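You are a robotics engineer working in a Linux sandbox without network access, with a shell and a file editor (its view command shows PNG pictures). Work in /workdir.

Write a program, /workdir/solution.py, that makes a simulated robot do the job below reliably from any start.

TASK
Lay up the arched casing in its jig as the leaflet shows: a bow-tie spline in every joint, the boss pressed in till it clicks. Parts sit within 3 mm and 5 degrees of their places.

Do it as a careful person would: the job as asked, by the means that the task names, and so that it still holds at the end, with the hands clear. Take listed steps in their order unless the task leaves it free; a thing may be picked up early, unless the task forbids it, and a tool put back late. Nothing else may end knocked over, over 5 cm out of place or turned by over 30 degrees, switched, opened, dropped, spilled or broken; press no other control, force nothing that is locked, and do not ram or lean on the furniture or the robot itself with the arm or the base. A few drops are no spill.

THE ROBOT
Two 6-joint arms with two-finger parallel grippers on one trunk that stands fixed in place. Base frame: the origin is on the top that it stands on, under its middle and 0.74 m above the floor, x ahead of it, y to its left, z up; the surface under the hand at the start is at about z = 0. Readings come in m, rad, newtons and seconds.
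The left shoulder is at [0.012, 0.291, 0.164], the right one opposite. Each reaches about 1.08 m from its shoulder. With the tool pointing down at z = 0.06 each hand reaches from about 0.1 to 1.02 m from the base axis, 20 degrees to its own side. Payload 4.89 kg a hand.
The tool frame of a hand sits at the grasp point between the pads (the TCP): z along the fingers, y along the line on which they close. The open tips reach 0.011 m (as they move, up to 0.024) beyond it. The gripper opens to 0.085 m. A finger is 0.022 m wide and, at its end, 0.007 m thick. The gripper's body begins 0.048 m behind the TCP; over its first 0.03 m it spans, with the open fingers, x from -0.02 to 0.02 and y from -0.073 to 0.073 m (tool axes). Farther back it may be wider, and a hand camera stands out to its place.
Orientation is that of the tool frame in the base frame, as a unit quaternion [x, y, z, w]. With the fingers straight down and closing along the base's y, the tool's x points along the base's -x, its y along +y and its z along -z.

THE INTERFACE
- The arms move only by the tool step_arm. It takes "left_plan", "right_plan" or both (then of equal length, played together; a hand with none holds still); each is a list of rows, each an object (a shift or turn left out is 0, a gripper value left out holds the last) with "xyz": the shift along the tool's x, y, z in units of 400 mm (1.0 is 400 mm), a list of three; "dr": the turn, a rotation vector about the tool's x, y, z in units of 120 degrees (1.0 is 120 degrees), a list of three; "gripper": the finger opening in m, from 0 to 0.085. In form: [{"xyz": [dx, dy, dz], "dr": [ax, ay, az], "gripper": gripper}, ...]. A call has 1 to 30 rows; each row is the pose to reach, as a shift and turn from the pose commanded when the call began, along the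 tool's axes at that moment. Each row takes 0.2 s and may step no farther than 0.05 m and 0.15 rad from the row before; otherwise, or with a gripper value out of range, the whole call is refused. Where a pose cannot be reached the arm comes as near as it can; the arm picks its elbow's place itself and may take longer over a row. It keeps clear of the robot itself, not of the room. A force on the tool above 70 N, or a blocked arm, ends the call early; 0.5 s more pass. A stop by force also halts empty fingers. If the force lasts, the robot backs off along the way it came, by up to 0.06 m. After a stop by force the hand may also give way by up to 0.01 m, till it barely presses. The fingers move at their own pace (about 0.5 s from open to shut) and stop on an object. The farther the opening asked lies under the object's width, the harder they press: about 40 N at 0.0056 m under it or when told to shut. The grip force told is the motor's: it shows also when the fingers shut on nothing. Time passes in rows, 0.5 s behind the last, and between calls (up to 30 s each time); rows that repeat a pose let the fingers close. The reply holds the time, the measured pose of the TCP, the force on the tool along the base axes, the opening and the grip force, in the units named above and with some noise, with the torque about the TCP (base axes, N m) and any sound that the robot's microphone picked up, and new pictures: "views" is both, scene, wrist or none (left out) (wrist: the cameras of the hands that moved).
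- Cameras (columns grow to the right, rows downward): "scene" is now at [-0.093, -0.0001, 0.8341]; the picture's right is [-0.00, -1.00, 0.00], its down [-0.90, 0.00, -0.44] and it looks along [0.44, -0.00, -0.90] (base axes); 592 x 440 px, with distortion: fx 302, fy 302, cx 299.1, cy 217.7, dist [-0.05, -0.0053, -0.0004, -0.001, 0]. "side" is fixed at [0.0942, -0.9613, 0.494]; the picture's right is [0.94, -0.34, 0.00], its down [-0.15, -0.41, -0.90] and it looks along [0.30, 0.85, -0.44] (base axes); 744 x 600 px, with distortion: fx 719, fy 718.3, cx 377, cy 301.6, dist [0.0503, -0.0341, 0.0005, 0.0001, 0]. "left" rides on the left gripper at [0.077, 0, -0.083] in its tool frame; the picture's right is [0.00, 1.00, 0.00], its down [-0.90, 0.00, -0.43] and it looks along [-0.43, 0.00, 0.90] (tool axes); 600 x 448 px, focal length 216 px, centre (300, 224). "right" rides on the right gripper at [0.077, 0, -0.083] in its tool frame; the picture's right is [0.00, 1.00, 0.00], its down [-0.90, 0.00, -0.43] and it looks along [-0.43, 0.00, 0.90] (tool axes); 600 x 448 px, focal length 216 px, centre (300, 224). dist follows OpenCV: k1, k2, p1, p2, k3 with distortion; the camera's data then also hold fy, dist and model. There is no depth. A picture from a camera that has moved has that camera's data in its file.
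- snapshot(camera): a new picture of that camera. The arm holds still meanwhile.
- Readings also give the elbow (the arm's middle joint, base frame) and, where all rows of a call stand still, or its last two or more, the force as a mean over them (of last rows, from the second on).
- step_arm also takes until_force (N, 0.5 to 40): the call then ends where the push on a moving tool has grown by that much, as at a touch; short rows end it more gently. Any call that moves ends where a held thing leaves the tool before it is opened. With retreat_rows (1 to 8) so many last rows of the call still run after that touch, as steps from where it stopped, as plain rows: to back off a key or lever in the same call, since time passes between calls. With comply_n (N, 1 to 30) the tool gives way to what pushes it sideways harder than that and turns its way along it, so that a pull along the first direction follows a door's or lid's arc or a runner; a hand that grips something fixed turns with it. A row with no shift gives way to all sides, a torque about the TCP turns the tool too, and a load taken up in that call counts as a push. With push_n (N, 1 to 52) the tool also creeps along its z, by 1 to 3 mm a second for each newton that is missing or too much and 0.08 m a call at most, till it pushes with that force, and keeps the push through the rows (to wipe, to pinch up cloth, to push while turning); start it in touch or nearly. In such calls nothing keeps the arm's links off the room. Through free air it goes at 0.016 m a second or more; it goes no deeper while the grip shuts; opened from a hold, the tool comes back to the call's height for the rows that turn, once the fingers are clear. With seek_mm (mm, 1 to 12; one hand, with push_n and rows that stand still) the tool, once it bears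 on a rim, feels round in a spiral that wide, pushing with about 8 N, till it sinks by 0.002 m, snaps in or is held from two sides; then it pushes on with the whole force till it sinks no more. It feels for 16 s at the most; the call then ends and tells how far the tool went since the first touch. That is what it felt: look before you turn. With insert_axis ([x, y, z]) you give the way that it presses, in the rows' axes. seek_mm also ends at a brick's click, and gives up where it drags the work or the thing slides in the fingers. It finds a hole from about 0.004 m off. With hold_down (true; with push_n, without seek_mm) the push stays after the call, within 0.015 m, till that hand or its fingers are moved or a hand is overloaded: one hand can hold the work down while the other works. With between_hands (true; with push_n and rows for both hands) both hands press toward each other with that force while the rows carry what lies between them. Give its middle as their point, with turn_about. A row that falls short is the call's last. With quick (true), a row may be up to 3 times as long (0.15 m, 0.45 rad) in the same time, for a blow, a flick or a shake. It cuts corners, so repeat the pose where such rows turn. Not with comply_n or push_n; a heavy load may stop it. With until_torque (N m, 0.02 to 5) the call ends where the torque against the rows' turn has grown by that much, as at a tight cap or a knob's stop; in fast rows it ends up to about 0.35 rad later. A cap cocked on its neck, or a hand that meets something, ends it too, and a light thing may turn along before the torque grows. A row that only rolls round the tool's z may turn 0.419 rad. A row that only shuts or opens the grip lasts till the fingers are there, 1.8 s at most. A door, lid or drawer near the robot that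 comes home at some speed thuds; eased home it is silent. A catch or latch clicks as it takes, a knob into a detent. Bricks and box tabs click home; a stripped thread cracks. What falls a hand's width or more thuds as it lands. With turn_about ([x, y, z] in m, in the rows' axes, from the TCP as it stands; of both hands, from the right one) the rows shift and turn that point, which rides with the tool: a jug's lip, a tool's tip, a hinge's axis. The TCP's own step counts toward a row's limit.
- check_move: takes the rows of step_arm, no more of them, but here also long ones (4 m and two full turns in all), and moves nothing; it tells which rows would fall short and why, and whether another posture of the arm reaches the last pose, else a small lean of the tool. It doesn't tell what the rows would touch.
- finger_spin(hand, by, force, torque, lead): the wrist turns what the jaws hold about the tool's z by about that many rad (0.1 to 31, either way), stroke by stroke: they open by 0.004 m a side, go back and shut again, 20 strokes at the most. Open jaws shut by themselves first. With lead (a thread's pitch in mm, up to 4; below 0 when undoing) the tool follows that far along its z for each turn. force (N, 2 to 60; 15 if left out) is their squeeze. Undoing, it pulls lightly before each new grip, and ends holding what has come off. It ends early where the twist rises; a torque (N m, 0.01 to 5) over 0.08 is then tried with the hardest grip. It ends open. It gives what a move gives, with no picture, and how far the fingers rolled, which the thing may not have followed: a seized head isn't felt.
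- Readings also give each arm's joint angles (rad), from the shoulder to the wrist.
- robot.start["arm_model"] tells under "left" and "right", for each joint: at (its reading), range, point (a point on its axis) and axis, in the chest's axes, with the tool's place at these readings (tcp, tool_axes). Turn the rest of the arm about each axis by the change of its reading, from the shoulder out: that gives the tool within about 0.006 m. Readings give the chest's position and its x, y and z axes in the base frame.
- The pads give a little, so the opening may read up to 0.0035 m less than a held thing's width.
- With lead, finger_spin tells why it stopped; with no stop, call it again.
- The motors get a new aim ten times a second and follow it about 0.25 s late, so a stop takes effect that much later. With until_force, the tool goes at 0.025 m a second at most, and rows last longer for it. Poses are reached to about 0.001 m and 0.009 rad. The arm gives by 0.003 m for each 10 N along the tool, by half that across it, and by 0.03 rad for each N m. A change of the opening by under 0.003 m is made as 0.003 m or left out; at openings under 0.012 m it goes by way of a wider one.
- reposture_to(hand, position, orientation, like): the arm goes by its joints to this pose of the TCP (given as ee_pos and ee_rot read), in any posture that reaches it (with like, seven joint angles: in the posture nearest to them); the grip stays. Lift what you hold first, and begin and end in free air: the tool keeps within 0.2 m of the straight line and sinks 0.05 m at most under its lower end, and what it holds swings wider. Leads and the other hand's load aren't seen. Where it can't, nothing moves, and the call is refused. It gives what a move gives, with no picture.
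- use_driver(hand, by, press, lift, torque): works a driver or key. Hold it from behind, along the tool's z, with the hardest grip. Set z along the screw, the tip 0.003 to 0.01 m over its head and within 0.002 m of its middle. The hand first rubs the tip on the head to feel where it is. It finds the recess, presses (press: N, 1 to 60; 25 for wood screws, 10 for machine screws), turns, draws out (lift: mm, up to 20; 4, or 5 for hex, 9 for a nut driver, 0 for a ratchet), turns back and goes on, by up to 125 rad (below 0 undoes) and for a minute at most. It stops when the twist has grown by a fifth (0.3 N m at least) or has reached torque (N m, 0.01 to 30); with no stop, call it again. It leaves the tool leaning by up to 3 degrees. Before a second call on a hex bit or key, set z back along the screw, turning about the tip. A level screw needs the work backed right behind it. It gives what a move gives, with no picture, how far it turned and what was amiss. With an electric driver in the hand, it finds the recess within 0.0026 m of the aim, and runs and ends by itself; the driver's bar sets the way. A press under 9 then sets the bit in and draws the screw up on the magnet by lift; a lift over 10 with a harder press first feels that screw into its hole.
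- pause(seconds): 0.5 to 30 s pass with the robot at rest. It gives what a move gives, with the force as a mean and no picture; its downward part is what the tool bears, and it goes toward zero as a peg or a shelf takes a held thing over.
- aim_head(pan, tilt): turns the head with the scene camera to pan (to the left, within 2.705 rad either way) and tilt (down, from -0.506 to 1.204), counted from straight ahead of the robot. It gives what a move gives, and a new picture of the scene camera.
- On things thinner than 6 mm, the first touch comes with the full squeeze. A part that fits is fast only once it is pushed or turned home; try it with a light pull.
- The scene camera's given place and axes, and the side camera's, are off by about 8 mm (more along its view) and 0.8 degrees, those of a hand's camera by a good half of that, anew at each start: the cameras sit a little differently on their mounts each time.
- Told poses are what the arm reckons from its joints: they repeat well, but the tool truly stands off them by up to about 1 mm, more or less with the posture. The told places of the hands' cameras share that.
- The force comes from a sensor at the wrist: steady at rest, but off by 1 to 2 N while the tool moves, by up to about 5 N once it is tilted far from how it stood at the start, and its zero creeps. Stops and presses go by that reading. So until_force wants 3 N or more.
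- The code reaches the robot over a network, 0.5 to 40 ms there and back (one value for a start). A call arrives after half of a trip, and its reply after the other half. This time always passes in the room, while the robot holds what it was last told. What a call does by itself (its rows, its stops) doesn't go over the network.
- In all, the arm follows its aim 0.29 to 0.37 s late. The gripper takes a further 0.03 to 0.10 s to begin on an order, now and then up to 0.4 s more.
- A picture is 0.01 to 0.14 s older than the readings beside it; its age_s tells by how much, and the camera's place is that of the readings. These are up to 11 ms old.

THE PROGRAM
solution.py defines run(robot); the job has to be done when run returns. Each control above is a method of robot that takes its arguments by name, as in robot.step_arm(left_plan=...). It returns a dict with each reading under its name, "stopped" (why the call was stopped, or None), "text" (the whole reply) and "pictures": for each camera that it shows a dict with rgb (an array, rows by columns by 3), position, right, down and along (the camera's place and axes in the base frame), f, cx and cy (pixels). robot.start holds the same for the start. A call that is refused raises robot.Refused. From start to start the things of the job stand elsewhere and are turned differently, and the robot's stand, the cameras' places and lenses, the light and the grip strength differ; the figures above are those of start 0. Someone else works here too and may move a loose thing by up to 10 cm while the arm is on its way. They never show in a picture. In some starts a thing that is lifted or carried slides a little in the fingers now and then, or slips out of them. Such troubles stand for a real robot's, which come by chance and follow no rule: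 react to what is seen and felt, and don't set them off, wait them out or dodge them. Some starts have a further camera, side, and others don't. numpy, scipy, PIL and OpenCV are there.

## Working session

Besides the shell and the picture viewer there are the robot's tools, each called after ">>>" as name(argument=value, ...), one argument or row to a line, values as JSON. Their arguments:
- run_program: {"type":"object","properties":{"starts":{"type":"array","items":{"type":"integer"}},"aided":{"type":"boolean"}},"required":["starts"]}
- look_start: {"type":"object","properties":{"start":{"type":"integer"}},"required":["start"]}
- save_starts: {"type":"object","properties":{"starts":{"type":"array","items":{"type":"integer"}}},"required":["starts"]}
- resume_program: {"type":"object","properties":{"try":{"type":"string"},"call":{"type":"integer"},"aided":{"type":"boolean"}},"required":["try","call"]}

Start 0 reads:
clock: 0.0
left_ee_pos: [0.6447, 0.0601, 0.2477]
left_ee_rot: [0.0, 1.0, 0.0, 0.0]
left_ft_force: [0.0, 0.0, 0.0]
left_wrist_torque: [0.0, 0.0, 0.0]
left_finger_gap: 0.0851
left_gripper_force: 0.0
left_joint angles: [0.356, 0.452, 0.0, 1.264, 1.717, 1.571, 0.356]
left_elbow: [0.231, 0.349, 0.5461]
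right_ee_pos: [0.4528, -0.3867, 0.3119]
right_ee_rot: [-0.001, 1.0, -0.002, 0.001]
right_ft_force: [0.0, 0.0, 0.0]
right_wrist_torque: [0.0, 0.0, 0.0]
right_finger_gap: 0.0851
right_gripper_force: 0.1
right_joint angles: [-0.262, -0.29, 0.0, 1.906, 1.618, 1.573, -0.262]
right_elbow: [-0.0551, -0.3819, 0.571]
chest position: [0.0, 0.0, 0.1638]
chest axes: [[1.0, 0.0004, 0.0], [-0.0004, 1.0, 0.0], [0.0, 0.0, 1.0]]
head pan, tilt: [0.0, 1.11]
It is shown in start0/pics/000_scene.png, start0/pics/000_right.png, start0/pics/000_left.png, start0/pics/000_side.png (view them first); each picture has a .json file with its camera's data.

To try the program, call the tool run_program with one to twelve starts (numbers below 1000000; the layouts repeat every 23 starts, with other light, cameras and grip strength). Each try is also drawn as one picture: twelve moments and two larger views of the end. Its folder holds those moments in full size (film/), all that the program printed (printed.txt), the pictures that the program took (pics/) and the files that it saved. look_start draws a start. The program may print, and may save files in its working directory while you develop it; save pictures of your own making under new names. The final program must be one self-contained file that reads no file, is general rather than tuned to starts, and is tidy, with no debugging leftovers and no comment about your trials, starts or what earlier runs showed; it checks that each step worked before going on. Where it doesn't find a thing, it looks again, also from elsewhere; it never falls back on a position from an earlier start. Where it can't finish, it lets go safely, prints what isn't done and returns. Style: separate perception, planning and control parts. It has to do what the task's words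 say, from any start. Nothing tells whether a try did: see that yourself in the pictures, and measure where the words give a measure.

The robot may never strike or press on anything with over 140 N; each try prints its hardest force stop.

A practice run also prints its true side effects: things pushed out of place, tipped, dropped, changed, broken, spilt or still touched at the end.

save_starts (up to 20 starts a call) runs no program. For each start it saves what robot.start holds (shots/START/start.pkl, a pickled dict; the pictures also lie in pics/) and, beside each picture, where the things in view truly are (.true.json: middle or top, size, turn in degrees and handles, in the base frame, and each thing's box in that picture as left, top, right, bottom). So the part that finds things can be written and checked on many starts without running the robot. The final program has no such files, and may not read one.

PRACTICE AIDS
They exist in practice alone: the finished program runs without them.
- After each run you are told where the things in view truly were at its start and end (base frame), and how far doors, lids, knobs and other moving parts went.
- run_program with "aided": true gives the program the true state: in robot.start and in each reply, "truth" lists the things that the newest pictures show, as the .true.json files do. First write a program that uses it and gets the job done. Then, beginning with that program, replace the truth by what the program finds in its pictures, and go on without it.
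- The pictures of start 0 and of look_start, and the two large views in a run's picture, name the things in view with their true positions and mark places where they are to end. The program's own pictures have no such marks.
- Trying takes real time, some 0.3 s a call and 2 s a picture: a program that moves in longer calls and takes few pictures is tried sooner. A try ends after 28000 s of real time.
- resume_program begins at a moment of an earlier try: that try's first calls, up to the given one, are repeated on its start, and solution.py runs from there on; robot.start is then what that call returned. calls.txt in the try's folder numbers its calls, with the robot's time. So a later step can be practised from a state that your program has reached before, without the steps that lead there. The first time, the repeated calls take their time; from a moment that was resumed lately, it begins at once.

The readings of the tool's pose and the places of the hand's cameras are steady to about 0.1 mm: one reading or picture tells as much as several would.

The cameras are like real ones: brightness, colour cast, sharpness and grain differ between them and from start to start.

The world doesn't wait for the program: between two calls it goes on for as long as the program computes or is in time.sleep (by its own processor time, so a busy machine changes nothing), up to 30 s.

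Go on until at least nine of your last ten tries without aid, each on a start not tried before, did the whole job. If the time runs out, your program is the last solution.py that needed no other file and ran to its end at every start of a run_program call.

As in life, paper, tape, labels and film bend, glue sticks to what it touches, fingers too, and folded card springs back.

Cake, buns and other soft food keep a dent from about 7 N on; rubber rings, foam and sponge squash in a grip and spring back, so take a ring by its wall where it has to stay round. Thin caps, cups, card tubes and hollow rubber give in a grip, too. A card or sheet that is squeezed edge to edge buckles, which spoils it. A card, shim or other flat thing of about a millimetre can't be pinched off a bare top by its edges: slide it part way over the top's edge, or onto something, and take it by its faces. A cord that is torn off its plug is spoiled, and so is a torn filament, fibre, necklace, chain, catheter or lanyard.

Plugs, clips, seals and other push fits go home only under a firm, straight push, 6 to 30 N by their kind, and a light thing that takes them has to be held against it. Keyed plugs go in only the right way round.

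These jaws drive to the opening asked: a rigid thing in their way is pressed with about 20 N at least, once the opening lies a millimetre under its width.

```bash
cd /workdir; ls -laR . | head -50; cat start0/pics/*.json; nproc; free -g; python3 -V
```

```text
.:
total 16
drwxr-xr-x  4 agent agent 4096 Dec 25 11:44 .
drwxr-xr-x 22 root  root  4096 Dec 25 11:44 ..
drwxr-xr-x  2 agent agent 4096 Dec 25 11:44 pics
drwxr-xr-x  3 agent agent 4096 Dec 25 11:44 start0

./pics:
total 8
drwxr-xr-x 2 agent agent 4096 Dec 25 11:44 .
drwxr-xr-x 4 agent agent 4096 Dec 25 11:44 ..

./start0:
total 12
drwxr-xr-x 3 agent agent 4096 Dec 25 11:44 .
drwxr-xr-x 4 agent agent 4096 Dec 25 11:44 ..
drwxr-xr-x 2 agent agent 4096 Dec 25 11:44 pics

./start0/pics:
total 1816
drwxr-xr-x 2 agent agent   4096 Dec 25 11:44 .
drwxr-xr-x 3 agent agent   4096 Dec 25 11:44 ..
-rw-r--r-- 1 agent agent    197 Jan  1  1970 000_left.json
-rw-r--r-- 1 agent agent 446218 Jan  1  1970 000_left.png
-rw-r--r-- 1 agent agent    195 Jan  1  1970 000_right.json
-rw-r--r-- 1 agent agent 404923 Jan  1  1970 000_right.png
-rw-r--r-- 1 agent agent    274 Jan  1  1970 000_scene.json
-rw-r--r-- 1 agent agent 374725 Jan  1  1970 000_scene.png
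-rw-r--r-- 1 agent agent    276 Jan  1  1970 000_side.json
-rw-r--r-- 1 agent agent 603089 Jan  1  1970 000_side.png
{"position": [0.5678, 0.0598, 0.3303], "right": [-0.0002, 1.0, -0.0008], "down": [0.9028, 0.0005, 0.4301], "along": [0.4301, -0.0006, -0.9028], "f": 215.8, "cx": 300.0, "cy": 224.0, "age_s": 0.034}{"position": [0.376, -0.3864, 0.3951], "right": [-0.0012, 1.0, -0.0036], "down": [0.9023, 0.0027, 0.431], "along": [0.431, -0.0028, -0.9023], "f": 215.8, "cx": 300.0, "cy": 224.0, "age_s": 0.032}{"position": [-0.093, -0.0001, 0.8341], "right": [-0.0002, -1.0, 0.0], "down": [-0.8959, 0.0002, -0.4444], "along": [0.4444, -0.0001, -0.8959], "f": 302.0, "cx": 299.1, "cy": 217.7, "fy": 302.0, "dist": [-0.05, -0.0053, -0.0004, -0.001, 0], "model": "radial", "age_s": 0.05}{"position": [0.0942, -0.9613, 0.494], "right": [0.9414, -0.3372, 0.0], "down": [-0.1475, -0.4117, -0.8993], "along": [0.3033, 0.8466, -0.4373], "f": 719.0, "cx": 377.0, "cy": 301.6, "fy": 718.3, "dist": [0.0503, -0.0341, 0.0005, 0.0001, 0], "model": "radial", "age_s": 0.049}2
               total        used        free      shared  buff/cache   available
Mem:               3           0           3           0           0           3
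Swap:              0           0           0
Python 3.13.15
```

View /workdir/start0/pics/000_scene.png

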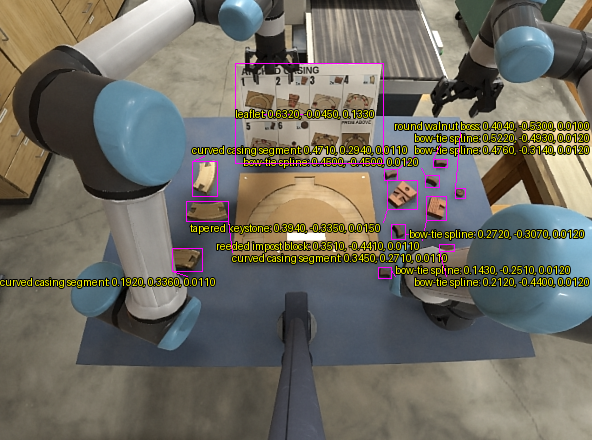

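View /workdir/start0/pics/000_right.png

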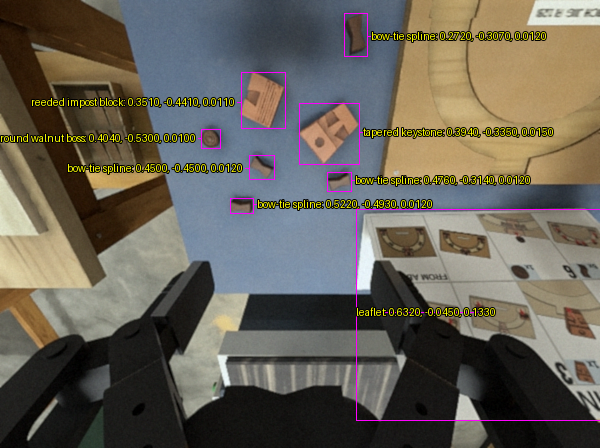

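View /workdir/start0/pics/000_left.png

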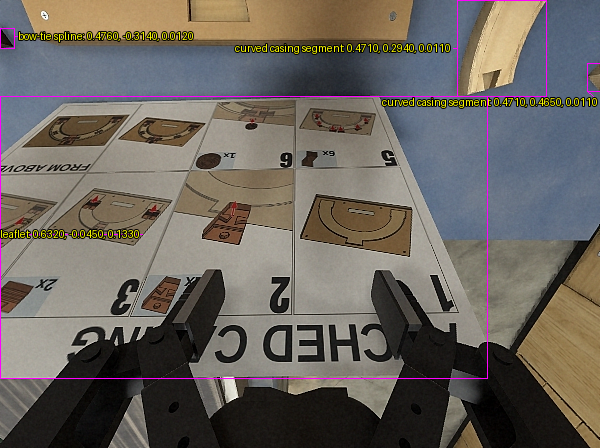

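View /workdir/start0/pics/000_side.png

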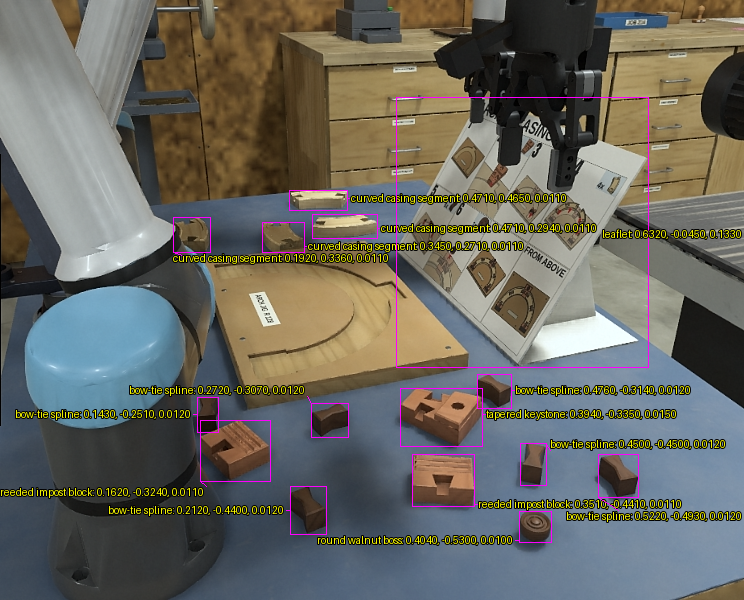

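>>> save_starts(
  starts=[0,1,2,3,4,5,6,7,8,9,10,11,12,13,14,15,16,17,18,19],
)

```text
shots/0: start.pkl, pics/000_scene.true.json, pics/000_right.true.json, pics/000_left.true.json, pics/000_side.true.json
shots/1: start.pkl, pics/000_scene.true.json, pics/000_right.true.json, pics/000_left.true.json, pics/000_side.true.json
shots/2: start.pkl, pics/000_scene.true.json, pics/000_right.true.json, pics/000_left.true.json, pics/000_side.true.json
shots/3: start.pkl, pics/000_scene.true.json, pics/000_right.true.json, pics/000_left.true.json, pics/000_side.true.json
shots/4: start.pkl, pics/000_scene.true.json, pics/000_right.true.json, pics/000_left.true.json, pics/000_side.true.json
shots/5: start.pkl, pics/000_scene.true.json, pics/000_right.true.json, pics/000_left.true.json, pics/000_side.true.json
shots/6: start.pkl, pics/000_scene.true.json, pics/000_right.true.json, pics/000_left.true.json, pics/000_side.true.json
shots/7: start.pkl, pics/000_scene.true.json, pics/000_right.true.json, pics/000_left.true.json, pics/000_side.true.json
shots/8: start.pkl, pics/000_scene.true.json, pics/000_right.true.json, pics/000_left.true.json, pics/000_side.true.json
shots/9: start.pkl, pics/000_scene.true.json, pics/000_right.true.json, pics/000_left.true.json, pics/000_side.true.json
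shots/10: start.pkl, pics/000_scene.true.json, pics/000_right.true.json, pics/000_left.true.json, pics/000_side.true.json
shots/11: start.pkl, pics/000_scene.true.json, pics/000_right.true.json, pics/000_left.true.json, pics/000_side.true.json
shots/12: start.pkl, pics/000_scene.true.json, pics/000_right.true.json, pics/000_left.true.json, pics/000_side.true.json
shots/13: start.pkl, pics/000_scene.true.json, pics/000_right.true.json, pics/000_left.true.json, pics/000_side.true.json
shots/14: start.pkl, pics/000_scene.true.json, pics/000_right.true.json, pics/000_left.true.json, pics/000_side.true.json
shots/15: start.pkl, pics/000_scene.true.json, pics/000_right.true.json, pics/000_left.true.json, pics/000_side.true.json
shots/16: start.pkl, pics/000_scene.true.json, pics/000_right.true.json, pics/000_left.true.json, pics/000_side.true.json
shots/17: start.pkl, pics/000_scene.true.json, pics/000_right.true.json, pics/000_left.true.json, pics/000_side.true.json
shots/18: start.pkl, pics/000_scene.true.json, pics/000_right.true.json, pics/000_left.true.json, pics/000_side.true.json
shots/19: start.pkl, pics/000_scene.true.json, pics/000_right.true.json, pics/000_left.true.json, pics/000_side.true.json
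```

>>> look_start(
  start=1,
)

```text
clock: 0.0
left_ee_pos: [0.475, -0.0104, 0.2913]
left_ee_rot: [-0.001, 1.0, 0.0, 0.0]
left_ft_force: [0.0, 0.0, 0.0]
left_wrist_torque: [0.0, 0.0, 0.0]
left_finger_gap: 0.0851
left_gripper_force: 0.1
left_joint angles: [0.578, 0.222, 0.0, 1.464, 1.686, 1.571, 0.579]
left_elbow: [0.134, 0.3629, 0.5791]
right_ee_pos: [0.2069, -0.9259, 0.3361]
right_ee_rot: [0.0, 1.0, 0.0, 0.0]
right_ft_force: [0.0, 0.0, 0.0]
right_wrist_torque: [0.0, 0.0, 0.0]
right_finger_gap: 0.0851
right_gripper_force: 0.0
right_joint angles: [-1.546, 0.042, 0.0, 1.555, 1.597, 1.571, -1.546]
right_elbow: [0.0679, -0.438, 0.589]
chest position: [0.0001, -0.0, 0.1639]
chest axes: [[1.0, 0.0004, 0.0], [-0.0004, 1.0, 0.0], [0.0, 0.0, 1.0]]
head pan, tilt: [-0.276, 1.127]
pictures: runs/002_start1/pics/000_scene.png, runs/002_start1/pics/000_right.png, runs/002_start1/pics/000_left.png, runs/002_start1/pics/000_side.png
```

>>> save_starts(
  starts=[20,21,22,23,24,25,26,27,28,29,30,31,32,33,34,35,36,37,38,39],
)

```text
shots/20: start.pkl, pics/000_scene.true.json, pics/000_right.true.json, pics/000_left.true.json, pics/000_side.true.json
shots/21: start.pkl, pics/000_scene.true.json, pics/000_right.true.json, pics/000_left.true.json, pics/000_side.true.json
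shots/22: start.pkl, pics/000_scene.true.json, pics/000_right.true.json, pics/000_left.true.json, pics/000_side.true.json
shots/23: start.pkl, pics/000_scene.true.json, pics/000_right.true.json, pics/000_left.true.json, pics/000_side.true.json
shots/24: start.pkl, pics/000_scene.true.json, pics/000_right.true.json, pics/000_left.true.json, pics/000_side.true.json
shots/25: start.pkl, pics/000_scene.true.json, pics/000_right.true.json, pics/000_left.true.json, pics/000_side.true.json
shots/26: start.pkl, pics/000_scene.true.json, pics/000_right.true.json, pics/000_left.true.json, pics/000_side.true.json
shots/27: start.pkl, pics/000_scene.true.json, pics/000_right.true.json, pics/000_left.true.json, pics/000_side.true.json
shots/28: start.pkl, pics/000_scene.true.json, pics/000_right.true.json, pics/000_left.true.json, pics/000_side.true.json
shots/29: start.pkl, pics/000_scene.true.json, pics/000_right.true.json, pics/000_left.true.json, pics/000_side.true.json
shots/30: start.pkl, pics/000_scene.true.json, pics/000_right.true.json, pics/000_left.true.json, pics/000_side.true.json
shots/31: start.pkl, pics/000_scene.true.json, pics/000_right.true.json, pics/000_left.true.json, pics/000_side.true.json
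shots/32: start.pkl, pics/000_scene.true.json, pics/000_right.true.json, pics/000_left.true.json, pics/000_side.true.json
shots/33: start.pkl, pics/000_scene.true.json, pics/000_right.true.json, pics/000_left.true.json, pics/000_side.true.json
shots/34: start.pkl, pics/000_scene.true.json, pics/000_right.true.json, pics/000_left.true.json, pics/000_side.true.json
shots/35: start.pkl, pics/000_scene.true.json, pics/000_right.true.json, pics/000_left.true.json, pics/000_side.true.json
shots/36: start.pkl, pics/000_scene.true.json, pics/000_right.true.json, pics/000_left.true.json, pics/000_side.true.json
shots/37: start.pkl, pics/000_scene.true.json, pics/000_right.true.json, pics/000_left.true.json, pics/000_side.true.json
shots/38: start.pkl, pics/000_scene.true.json, pics/000_right.true.json, pics/000_left.true.json, pics/000_side.true.json
shots/39: start.pkl, pics/000_scene.true.json, pics/000_right.true.json, pics/000_left.true.json, pics/000_side.true.json
```

```bash
cd /workdir; ls -R shots/0 runs; cat shots/0/pics/000_side.true.json; echo; python3 -c "
import pickle,pprint
s=pickle.load(open('shots/0/start.pkl','rb'))
for k,v in s.items():
    if k=='pictures':
        for c,p in v.items(): print(c,{a:(b if a!='rgb' else b.shape) for a,b in p.items()})
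    else: print(k,':',v)
"; pip list 2>/dev/null; which gcc cc g++
```

```text
runs:
002_start1

runs/002_start1:
pics

runs/002_start1/pics:
000_left.json
000_left.png
000_right.json
000_right.png
000_scene.json
000_scene.png
000_side.json
000_side.png

shots/0:
pics
start.pkl

shots/0/pics:
000_left.json
000_left.png
000_left.true.json
000_right.json
000_right.png
000_right.true.json
000_scene.json
000_scene.png
000_scene.true.json
000_side.json
000_side.png
000_side.true.json
{"time_s": 0.0, "things": [{"name": "tapered keystone", "centre": [0.394, -0.335, 0.015], "size": [0.065, 0.079, 0.03], "yaw": -139.0, "tilt": 0, "foot_top_z": [0.0, 0.03], "box": [400, 388, 482, 446]}, {"name": "reeded impost block", "centre": [0.351, -0.441, 0.011], "size": [0.06, 0.048, 0.022], "yaw": 156.0, "tilt": 0, "foot_top_z": [0.0, 0.022], "box": [412, 454, 474, 506]}, {"name": "reeded impost block", "centre": [0.162, -0.324, 0.011], "size": [0.06, 0.048, 0.022], "yaw": 111.0, "tilt": 0, "foot_top_z": [0.0, 0.022], "box": [200, 420, 270, 481]}, {"name": "curved casing segment", "centre": [0.345, 0.271, 0.011], "size": [0.124, 0.06, 0.022], "yaw": 92.0, "tilt": 0, "foot_top_z": [0.0, 0.022], "box": [262, 222, 304, 252]}, {"name": "curved casing segment", "centre": [0.471, 0.465, 0.011], "size": [0.124, 0.06, 0.022], "yaw": -11.0, "tilt": 0, "foot_top_z": [0.0, 0.022], "box": [289, 190, 347, 210]}, {"name": "curved casing segment", "centre": [0.471, 0.294, 0.011], "size": [0.124, 0.06, 0.022], "yaw": 173.0, "tilt": 0, "foot_top_z": [0.0, 0.022], "box": [312, 214, 377, 238]}, {"name": "curved casing segment", "centre": [0.192, 0.336, 0.011], "size": [0.124, 0.06, 0.022], "yaw": -93.0, "tilt": 0, "foot_top_z": [0.0, 0.022], "box": [173, 217, 210, 252]}, {"name": "bow-tie spline", "centre":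 [0.143, -0.251, 0.012], "size": [0.02, 0.036, 0.024], "yaw": 169.0, "tilt": 0, "foot_top_z": [0.0, 0.024], "box": [197, 397, 218, 432]}, {"name": "bow-tie spline", "centre": [0.272, -0.307, 0.012], "size": [0.02, 0.036, 0.024], "yaw": -74.0, "tilt": 0, "foot_top_z": [0.0, 0.024], "box": [311, 403, 348, 437]}, {"name": "bow-tie spline", "centre": [0.476, -0.314, 0.012], "size": [0.02, 0.036, 0.024], "yaw": -161.0, "tilt": 0, "foot_top_z": [0.0, 0.024], "box": [477, 374, 511, 408]}, {"name": "bow-tie spline", "centre": [0.212, -0.44, 0.012], "size": [0.02, 0.036, 0.024], "yaw": -169.0, "tilt": 0, "foot_top_z": [0.0, 0.024], "box": [290, 486, 326, 534]}, {"name": "bow-tie spline", "centre": [0.45, -0.45, 0.012], "size": [0.02, 0.036, 0.024], "yaw": 144.0, "tilt": 0, "foot_top_z": [0.0, 0.024], "box": [520, 443, 546, 485]}, {"name": "bow-tie spline", "centre": [0.522, -0.493, 0.012], "size": [0.02, 0.036, 0.024], "yaw": 175.0, "tilt": 0, "foot_top_z": [0.0, 0.024], "box": [598, 454, 638, 497]}, {"name": "round walnut boss", "centre": [0.404, -0.53, 0.01], "size": [0.027, 0.027, 0.02], "yaw": 137.0, "tilt": 0, "foot_top_z": [0.0, 0.02], "box": [519, 511, 551, 542]}, {"name": "leaflet", "centre": [0.632, -0.045, 0.133], "size": [0.42, 0.193, 0.265], "yaw": -89.0, "tilt": 0, "foot_top_z": [0.0, 0.265], "box": [396, 97, 648, 367]}]}
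stopped : None
text : clock: 0.0
left_ee_pos: [0.6447, 0.0601, 0.2477]
left_ee_rot: [0.0, 1.0, 0.0, 0.0]
left_ft_force: [0.0, 0.0, 0.0]
left_wrist_torque: [0.0, 0.0, 0.0]
left_finger_gap: 0.0851
left_gripper_force: 0.0
left_joint angles: [0.356, 0.452, 0.0, 1.264, 1.717, 1.571, 0.356]
left_elbow: [0.231, 0.349, 0.5461]
right_ee_pos: [0.4528, -0.3867, 0.3119]
right_ee_rot: [-0.001, 1.0, -0.002, 0.001]
right_ft_force: [0.0, 0.0, 0.0]
right_wrist_torque: [0.0, 0.0, 0.0]
right_finger_gap: 0.0851
right_gripper_force: 0.1
right_joint angles: [-0.262, -0.29, 0.0, 1.906, 1.618, 1.573, -0.262]
right_elbow: [-0.0551, -0.3819, 0.571]
chest position: [0.0, 0.0, 0.1638]
chest axes: [[1.0, 0.0004, 0.0], [-0.0004, 1.0, 0.0], [0.0, 0.0, 1.0]]
head pan, tilt: [0.0, 1.11]
clock : 0.0
left_ee_pos : [0.6447, 0.0601, 0.2477]
left_ee_rot : [0.0, 1.0, 0.0, 0.0]
left_ft_force : [0.0, 0.0, 0.0]
left_wrist_torque : [0.0, 0.0, 0.0]
left_finger_gap : 0.0851
left_gripper_force : 0.0
left_joint angles : [0.356, 0.452, 0.0, 1.264, 1.717, 1.571, 0.356]
left_elbow : [0.231, 0.349, 0.5461]
right_ee_pos : [0.4528, -0.3867, 0.3119]
right_ee_rot : [-0.001, 1.0, -0.002, 0.001]
right_ft_force : [0.0, 0.0, 0.0]
right_wrist_torque : [0.0, 0.0, 0.0]
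right_finger_gap : 0.0851
right_gripper_force : 0.1
right_joint angles : [-0.262, -0.29, 0.0, 1.906, 1.618, 1.573, -0.262]
right_elbow : [-0.0551, -0.3819, 0.571]
chest position : [0.0, 0.0, 0.1638]
chest axes : [[1.0, 0.0004, 0.0], [-0.0004, 1.0, 0.0], [0.0, 0.0, 1.0]]
head pan, tilt : [0.0, 1.11]
scene {'position': array([-9.300e-02, -1.000e-04,  8.341e-01]), 'right': array([-2.e-04, -1.e+00,  0.e+00]), 'down': array([-8.959e-01,  2.000e-04, -4.444e-01]), 'along': array([ 4.444e-01, -1.000e-04, -8.959e-01]), 'f': 302.0, 'cx': 299.1, 'cy': 217.7, 'fy': 302.0, 'dist': array([-0.05  , -0.0053, -0.0004, -0.001 ,  0.    ]), 'model': 'radial', 'age_s': 0.05, 'rgb': (440, 592, 3)}
right {'position': array([ 0.376 , -0.3864,  0.3951]), 'right': array([-0.0012,  1.    , -0.0036]), 'down': array([0.9023, 0.0027, 0.431 ]), 'along': array([ 0.431 , -0.0028, -0.9023]), 'f': 215.8, 'cx': 300.0, 'cy': 224.0, 'age_s': 0.032, 'rgb': (448, 600, 3)}
left {'position': array([0.5678, 0.0598, 0.3303]), 'right': array([-2.e-04,  1.e+00, -8.e-04]), 'down': array([9.028e-01, 5.000e-04, 4.301e-01]), 'along': array([ 4.301e-01, -6.000e-04, -9.028e-01]), 'f': 215.8, 'cx': 300.0, 'cy': 224.0, 'age_s': 0.034, 'rgb': (448, 600, 3)}
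side {'position': array([ 0.0942, -0.9613,  0.494 ]), 'right': array([ 0.9414, -0.3372,  0.    ]), 'down': array([-0.1475, -0.4117, -0.8993]), 'along': array([ 0.3033,  0.8466, -0.4373]), 'f': 719.0, 'cx': 377.0, 'cy': 301.6, 'fy': 718.3, 'dist': array([ 0.0503, -0.0341,  0.0005,  0.0001,  0.    ]), 'model': 'radial', 'age_s': 0.049, 'rgb': (600, 744, 3)}
arm_model : {'left': {'at': [0.3557, 0.45169, 0.0, 1.26414, 1.71671, 1.57062, 0.35605], 'range': [[-2.96706, 2.96706], [-1.65806, 1.95477], [0.0, 0.0], [0.03491, 2.86234], [-1.15192, 4.76475], [-2.96706, 2.96706], [-3.05433, 3.05433]], 'point': [[0.06, 0.42, 0.0], [0.0119, 0.2906, 0.0], [0.0119, 0.2906, 0.0], [0.2315, 0.3488, 0.3824], [0.595, 0.2137, 0.3257], [0.5508, 0.0947, 0.3257], [0.6446, 0.0598, 0.2258]], 'axis': [[0.0, 0.0, -1.0], [0.3483, 0.9374, 0.0], [0.0, 0.0, 0.0], [0.3483, 0.9374, 0.0], [-0.3483, -0.9374, 0.0], [0.9374, -0.3483, 0.0008], [-0.0007, 0.0004, 1.0]], 'slides': [False, False, False, False, False, False, False], 'tcp': [0.6447, 0.0597, 0.0838], 'tool_axes': [[-1.0, -0.0003, -0.0007], [-0.0003, 1.0, -0.0004], [0.0007, -0.0004, -1.0]]}, 'right': {'at': [-0.26145, -0.28938, 0.0, 1.90503, 1.61809, 1.57324, -0.2625], 'range': [[-2.96706, 2.96706], [-1.65806, 1.95477], [0.0, 0.0], [0.03491, 2.86234], [-1.15192, 4.76475], [-2.96706, 2.96706], [-3.05433, 3.05433]], 'point': [[0.06, -0.42, 0.0], [0.0957, -0.2867, 0.0], [0.0957, -0.2867, 0.0], [-0.0553, -0.3819, 0.4074], [0.323, -0.4831, 0.3897], [0.3558, -0.3604, 0.3897], [0.4525, -0.3866, 0.29]], 'axis': [[0.0, 0.0, 1.0], [0.2585, 0.966, 0.0], [0.0, 0.0, 0.0], [0.2585, 0.966, 0.0], [-0.2585, -0.966, 0.0], [-0.966, 0.2585, -0.0023], [0.0016, -0.003, -1.0]], 'slides': [False, False, False, False, False, False, False], 'tcp': [0.4528, -0.387, 0.1479], 'tool_axes':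 [[-1.0, -0.0011, -0.0016], [-0.001, 1.0, -0.003], [0.0016, -0.003, -1.0]]}}which: no gcc in (/usr/local/sbin:/usr/local/bin:/usr/sbin:/usr/bin:/sbin:/bin)
which: no cc in (/usr/local/sbin:/usr/local/bin:/usr/sbin:/usr/bin:/sbin:/bin)
which: no g++ in (/usr/local/sbin:/usr/local/bin:/usr/sbin:/usr/bin:/sbin:/bin)
```

View /workdir/runs/002_start1/pics/000_scene.png

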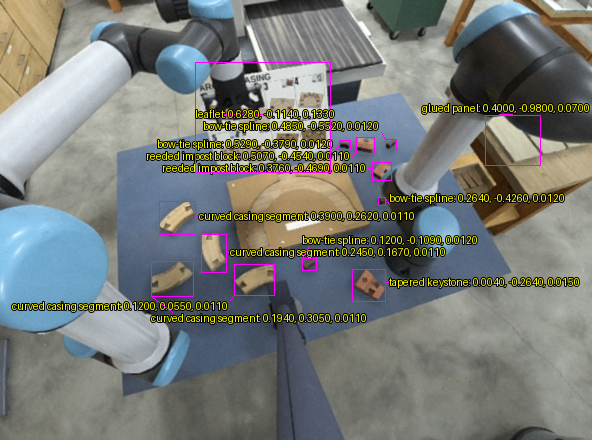

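View /workdir/runs/002_start1/pics/000_side.png

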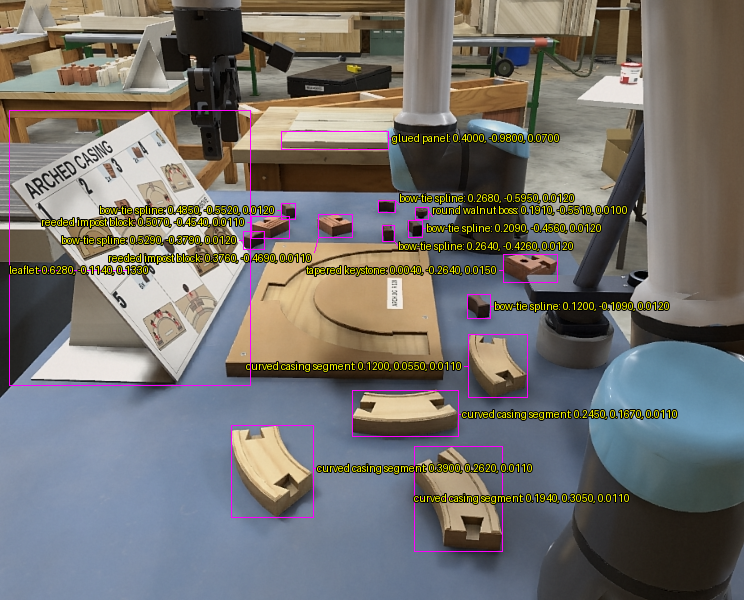

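```bash
cd /workdir/dev; cat > layouts.py <<'E'
from truth import *
import cv2
def draw(s,sc=330):
    im=np.full((int(1.05*sc),int(1.5*sc),3),255,np.uint8)
    P=lambda x,y:(int((0.75-y)*sc),int((0.85-x)*sc))
    for y in (0.42,-0.42): cv2.circle(im,P(0.06,y),int(0.095*sc),(120,120,120),1)
    cv2.circle(im,P(0,0),int(0.05*sc),(120,120,120),1)
    col={'tap':(0,0,255),'ree':(0,128,255),'cur':(0,180,180),'bow':(0,0,0),'rou':(255,0,255),'lea':(255,0,0),'glu':(0,255,0)}
    for t in things(s):
        a=np.radians(t['yaw']);R=np.array([[np.cos(a),-np.sin(a)],[np.sin(a),np.cos(a)]])
        pts=np.array([[-1,-1],[1,-1],[1,1],[-1,1]])*np.array(t['size'][:2])/2@R.T+t['centre'][:2]
        cv2.polylines(im,[np.array([P(*p) for p in pts])],True,col[t['name'][:3]],1)
        if t['tilt']!=0: print(s,t)
    cv2.putText(im,str(s),(5,20),0,0.7,(0,0,0),2)
    cv2.rectangle(im,(0,0),im.shape[1::-1],(0,0,0),1)
    return im
ims=[draw(s) for s in range(24)]
cv2.imwrite('../view/layouts.png',np.vstack([np.hstack(ims[i*4:i*4+4]) for i in range(6)]))
import collections
d=collections.defaultdict(list)
for s in range(40):
    for t in things(s): d[t['name']].append(t['centre']+[t['yaw']])
for k,v in d.items(): print(k,np.min(v,0),np.max(v,0))
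for s in (0,23,1,24):
    print(s,[(t['name'][:3],t['centre'][:2],t['yaw']) for t in things(s)])
E
python3 layouts.py
python3 -c "
import cv2,numpy as np
ims=[cv2.imread(f'/workdir/shots/{s}/pics/000_scene.png') for s in range(12)]
ims=[cv2.resize(i,(592,440)) for i in ims]
cv2.imwrite('/workdir/view/scenes.png',np.vstack([np.hstack(ims[i*3:i*3+3]) for i in range(4)]))
"
```

```text
tapered keystone [ 4.00e-03 -4.71e-01  1.50e-02 -1.80e+02] [ 6.04e-01 -6.80e-02  1.50e-02  1.74e+02]
reeded impost block [ 3.00e-03 -6.43e-01  1.10e-02 -1.79e+02] [ 6.52e-01 -2.04e-01  1.10e-02  1.74e+02]
curved casing segment [ 4.0e-02  5.5e-02  1.1e-02 -1.8e+02] [5.95e-01 6.06e-01 1.10e-02 1.77e+02]
bow-tie spline [-8.00e-03 -6.08e-01  1.20e-02 -1.80e+02] [6.24e-01 8.30e-02 1.20e-02 1.80e+02]
round walnut boss [-3.00e-03 -5.79e-01  1.00e-02 -1.75e+02] [ 5.36e-01 -2.00e-02  1.00e-02  1.75e+02]
leaflet [  0.58   -0.171   0.133 -94.   ] [  0.632   0.124   0.133 -84.   ]
glued panel [ 0.4  -0.98  0.07  0.  ] [ 0.4  -0.88  0.07  0.  ]
0 [('tap', [0.394, -0.335], -139.0), ('ree', [0.351, -0.441], 156.0), ('ree', [0.162, -0.324], 111.0), ('cur', [0.345, 0.271], 92.0), ('cur', [0.471, 0.465], -11.0), ('cur', [0.471, 0.294], 173.0), ('cur', [0.192, 0.336], -93.0), ('bow', [0.143, -0.251], 169.0), ('bow', [0.272, -0.307], -74.0), ('bow', [0.476, -0.314], -161.0), ('bow', [0.212, -0.44], -169.0), ('bow', [0.45, -0.45], 144.0), ('bow', [0.522, -0.493], 175.0), ('rou', [0.404, -0.53], 137.0), ('lea', [0.632, -0.045], -89.0)]
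23 [('tap', [0.394, -0.335], -139.0), ('ree', [0.351, -0.441], 156.0), ('ree', [0.162, -0.324], 111.0), ('cur', [0.345, 0.271], 92.0), ('cur', [0.471, 0.465], -11.0), ('cur', [0.471, 0.293], 173.0), ('cur', [0.192, 0.336], -93.0), ('bow', [0.143, -0.252], 169.0), ('bow', [0.272, -0.307], -74.0), ('bow', [0.476, -0.314], -161.0), ('bow', [0.212, -0.44], -169.0), ('bow', [0.45, -0.45], 144.0), ('bow', [0.522, -0.493], 175.0), ('rou', [0.404, -0.531], 137.0), ('lea', [0.632, -0.045], -89.0), ('glu', [0.4, -0.88], 0.0)]
1 [('tap', [0.004, -0.264], -56.0), ('ree', [0.376, -0.469], 126.0), ('ree', [0.507, -0.454], -120.0), ('cur', [0.12, 0.055], -83.0), ('cur', [0.194, 0.305], 106.0), ('cur', [0.245, 0.167], 5.0), ('cur', [0.39, 0.262], -58.0), ('bow', [0.209, -0.456], -164.0), ('bow', [0.264, -0.426], -174.0), ('bow', [0.268, -0.595], 85.0), ('bow', [0.12, -0.109], -160.0), ('bow', [0.485, -0.552], 26.0), ('bow', [0.529, -0.379], -29.0), ('rou', [0.191, -0.551], -152.0), ('lea', [0.628, -0.114], -92.0), ('glu', [0.4, -0.98], 0.0)]
24 [('tap', [0.004, -0.264], -56.0), ('ree', [0.376, -0.469], 126.0), ('ree', [0.507, -0.454], -120.0), ('cur', [0.12, 0.055], -83.0), ('cur', [0.194, 0.305], 106.0), ('cur', [0.245, 0.167], 5.0), ('cur', [0.39, 0.262], -58.0), ('bow', [0.209, -0.456], -164.0), ('bow', [0.264, -0.426], -174.0), ('bow', [0.268, -0.595], 85.0), ('bow', [0.12, -0.109], -160.0), ('bow', [0.485, -0.552], 26.0), ('bow', [0.529, -0.379], -29.0), ('rou', [0.191, -0.551], -152.0), ('glu', [0.4, -0.98], 0.0), ('lea', [0.628, -0.114], -92.0)]
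```

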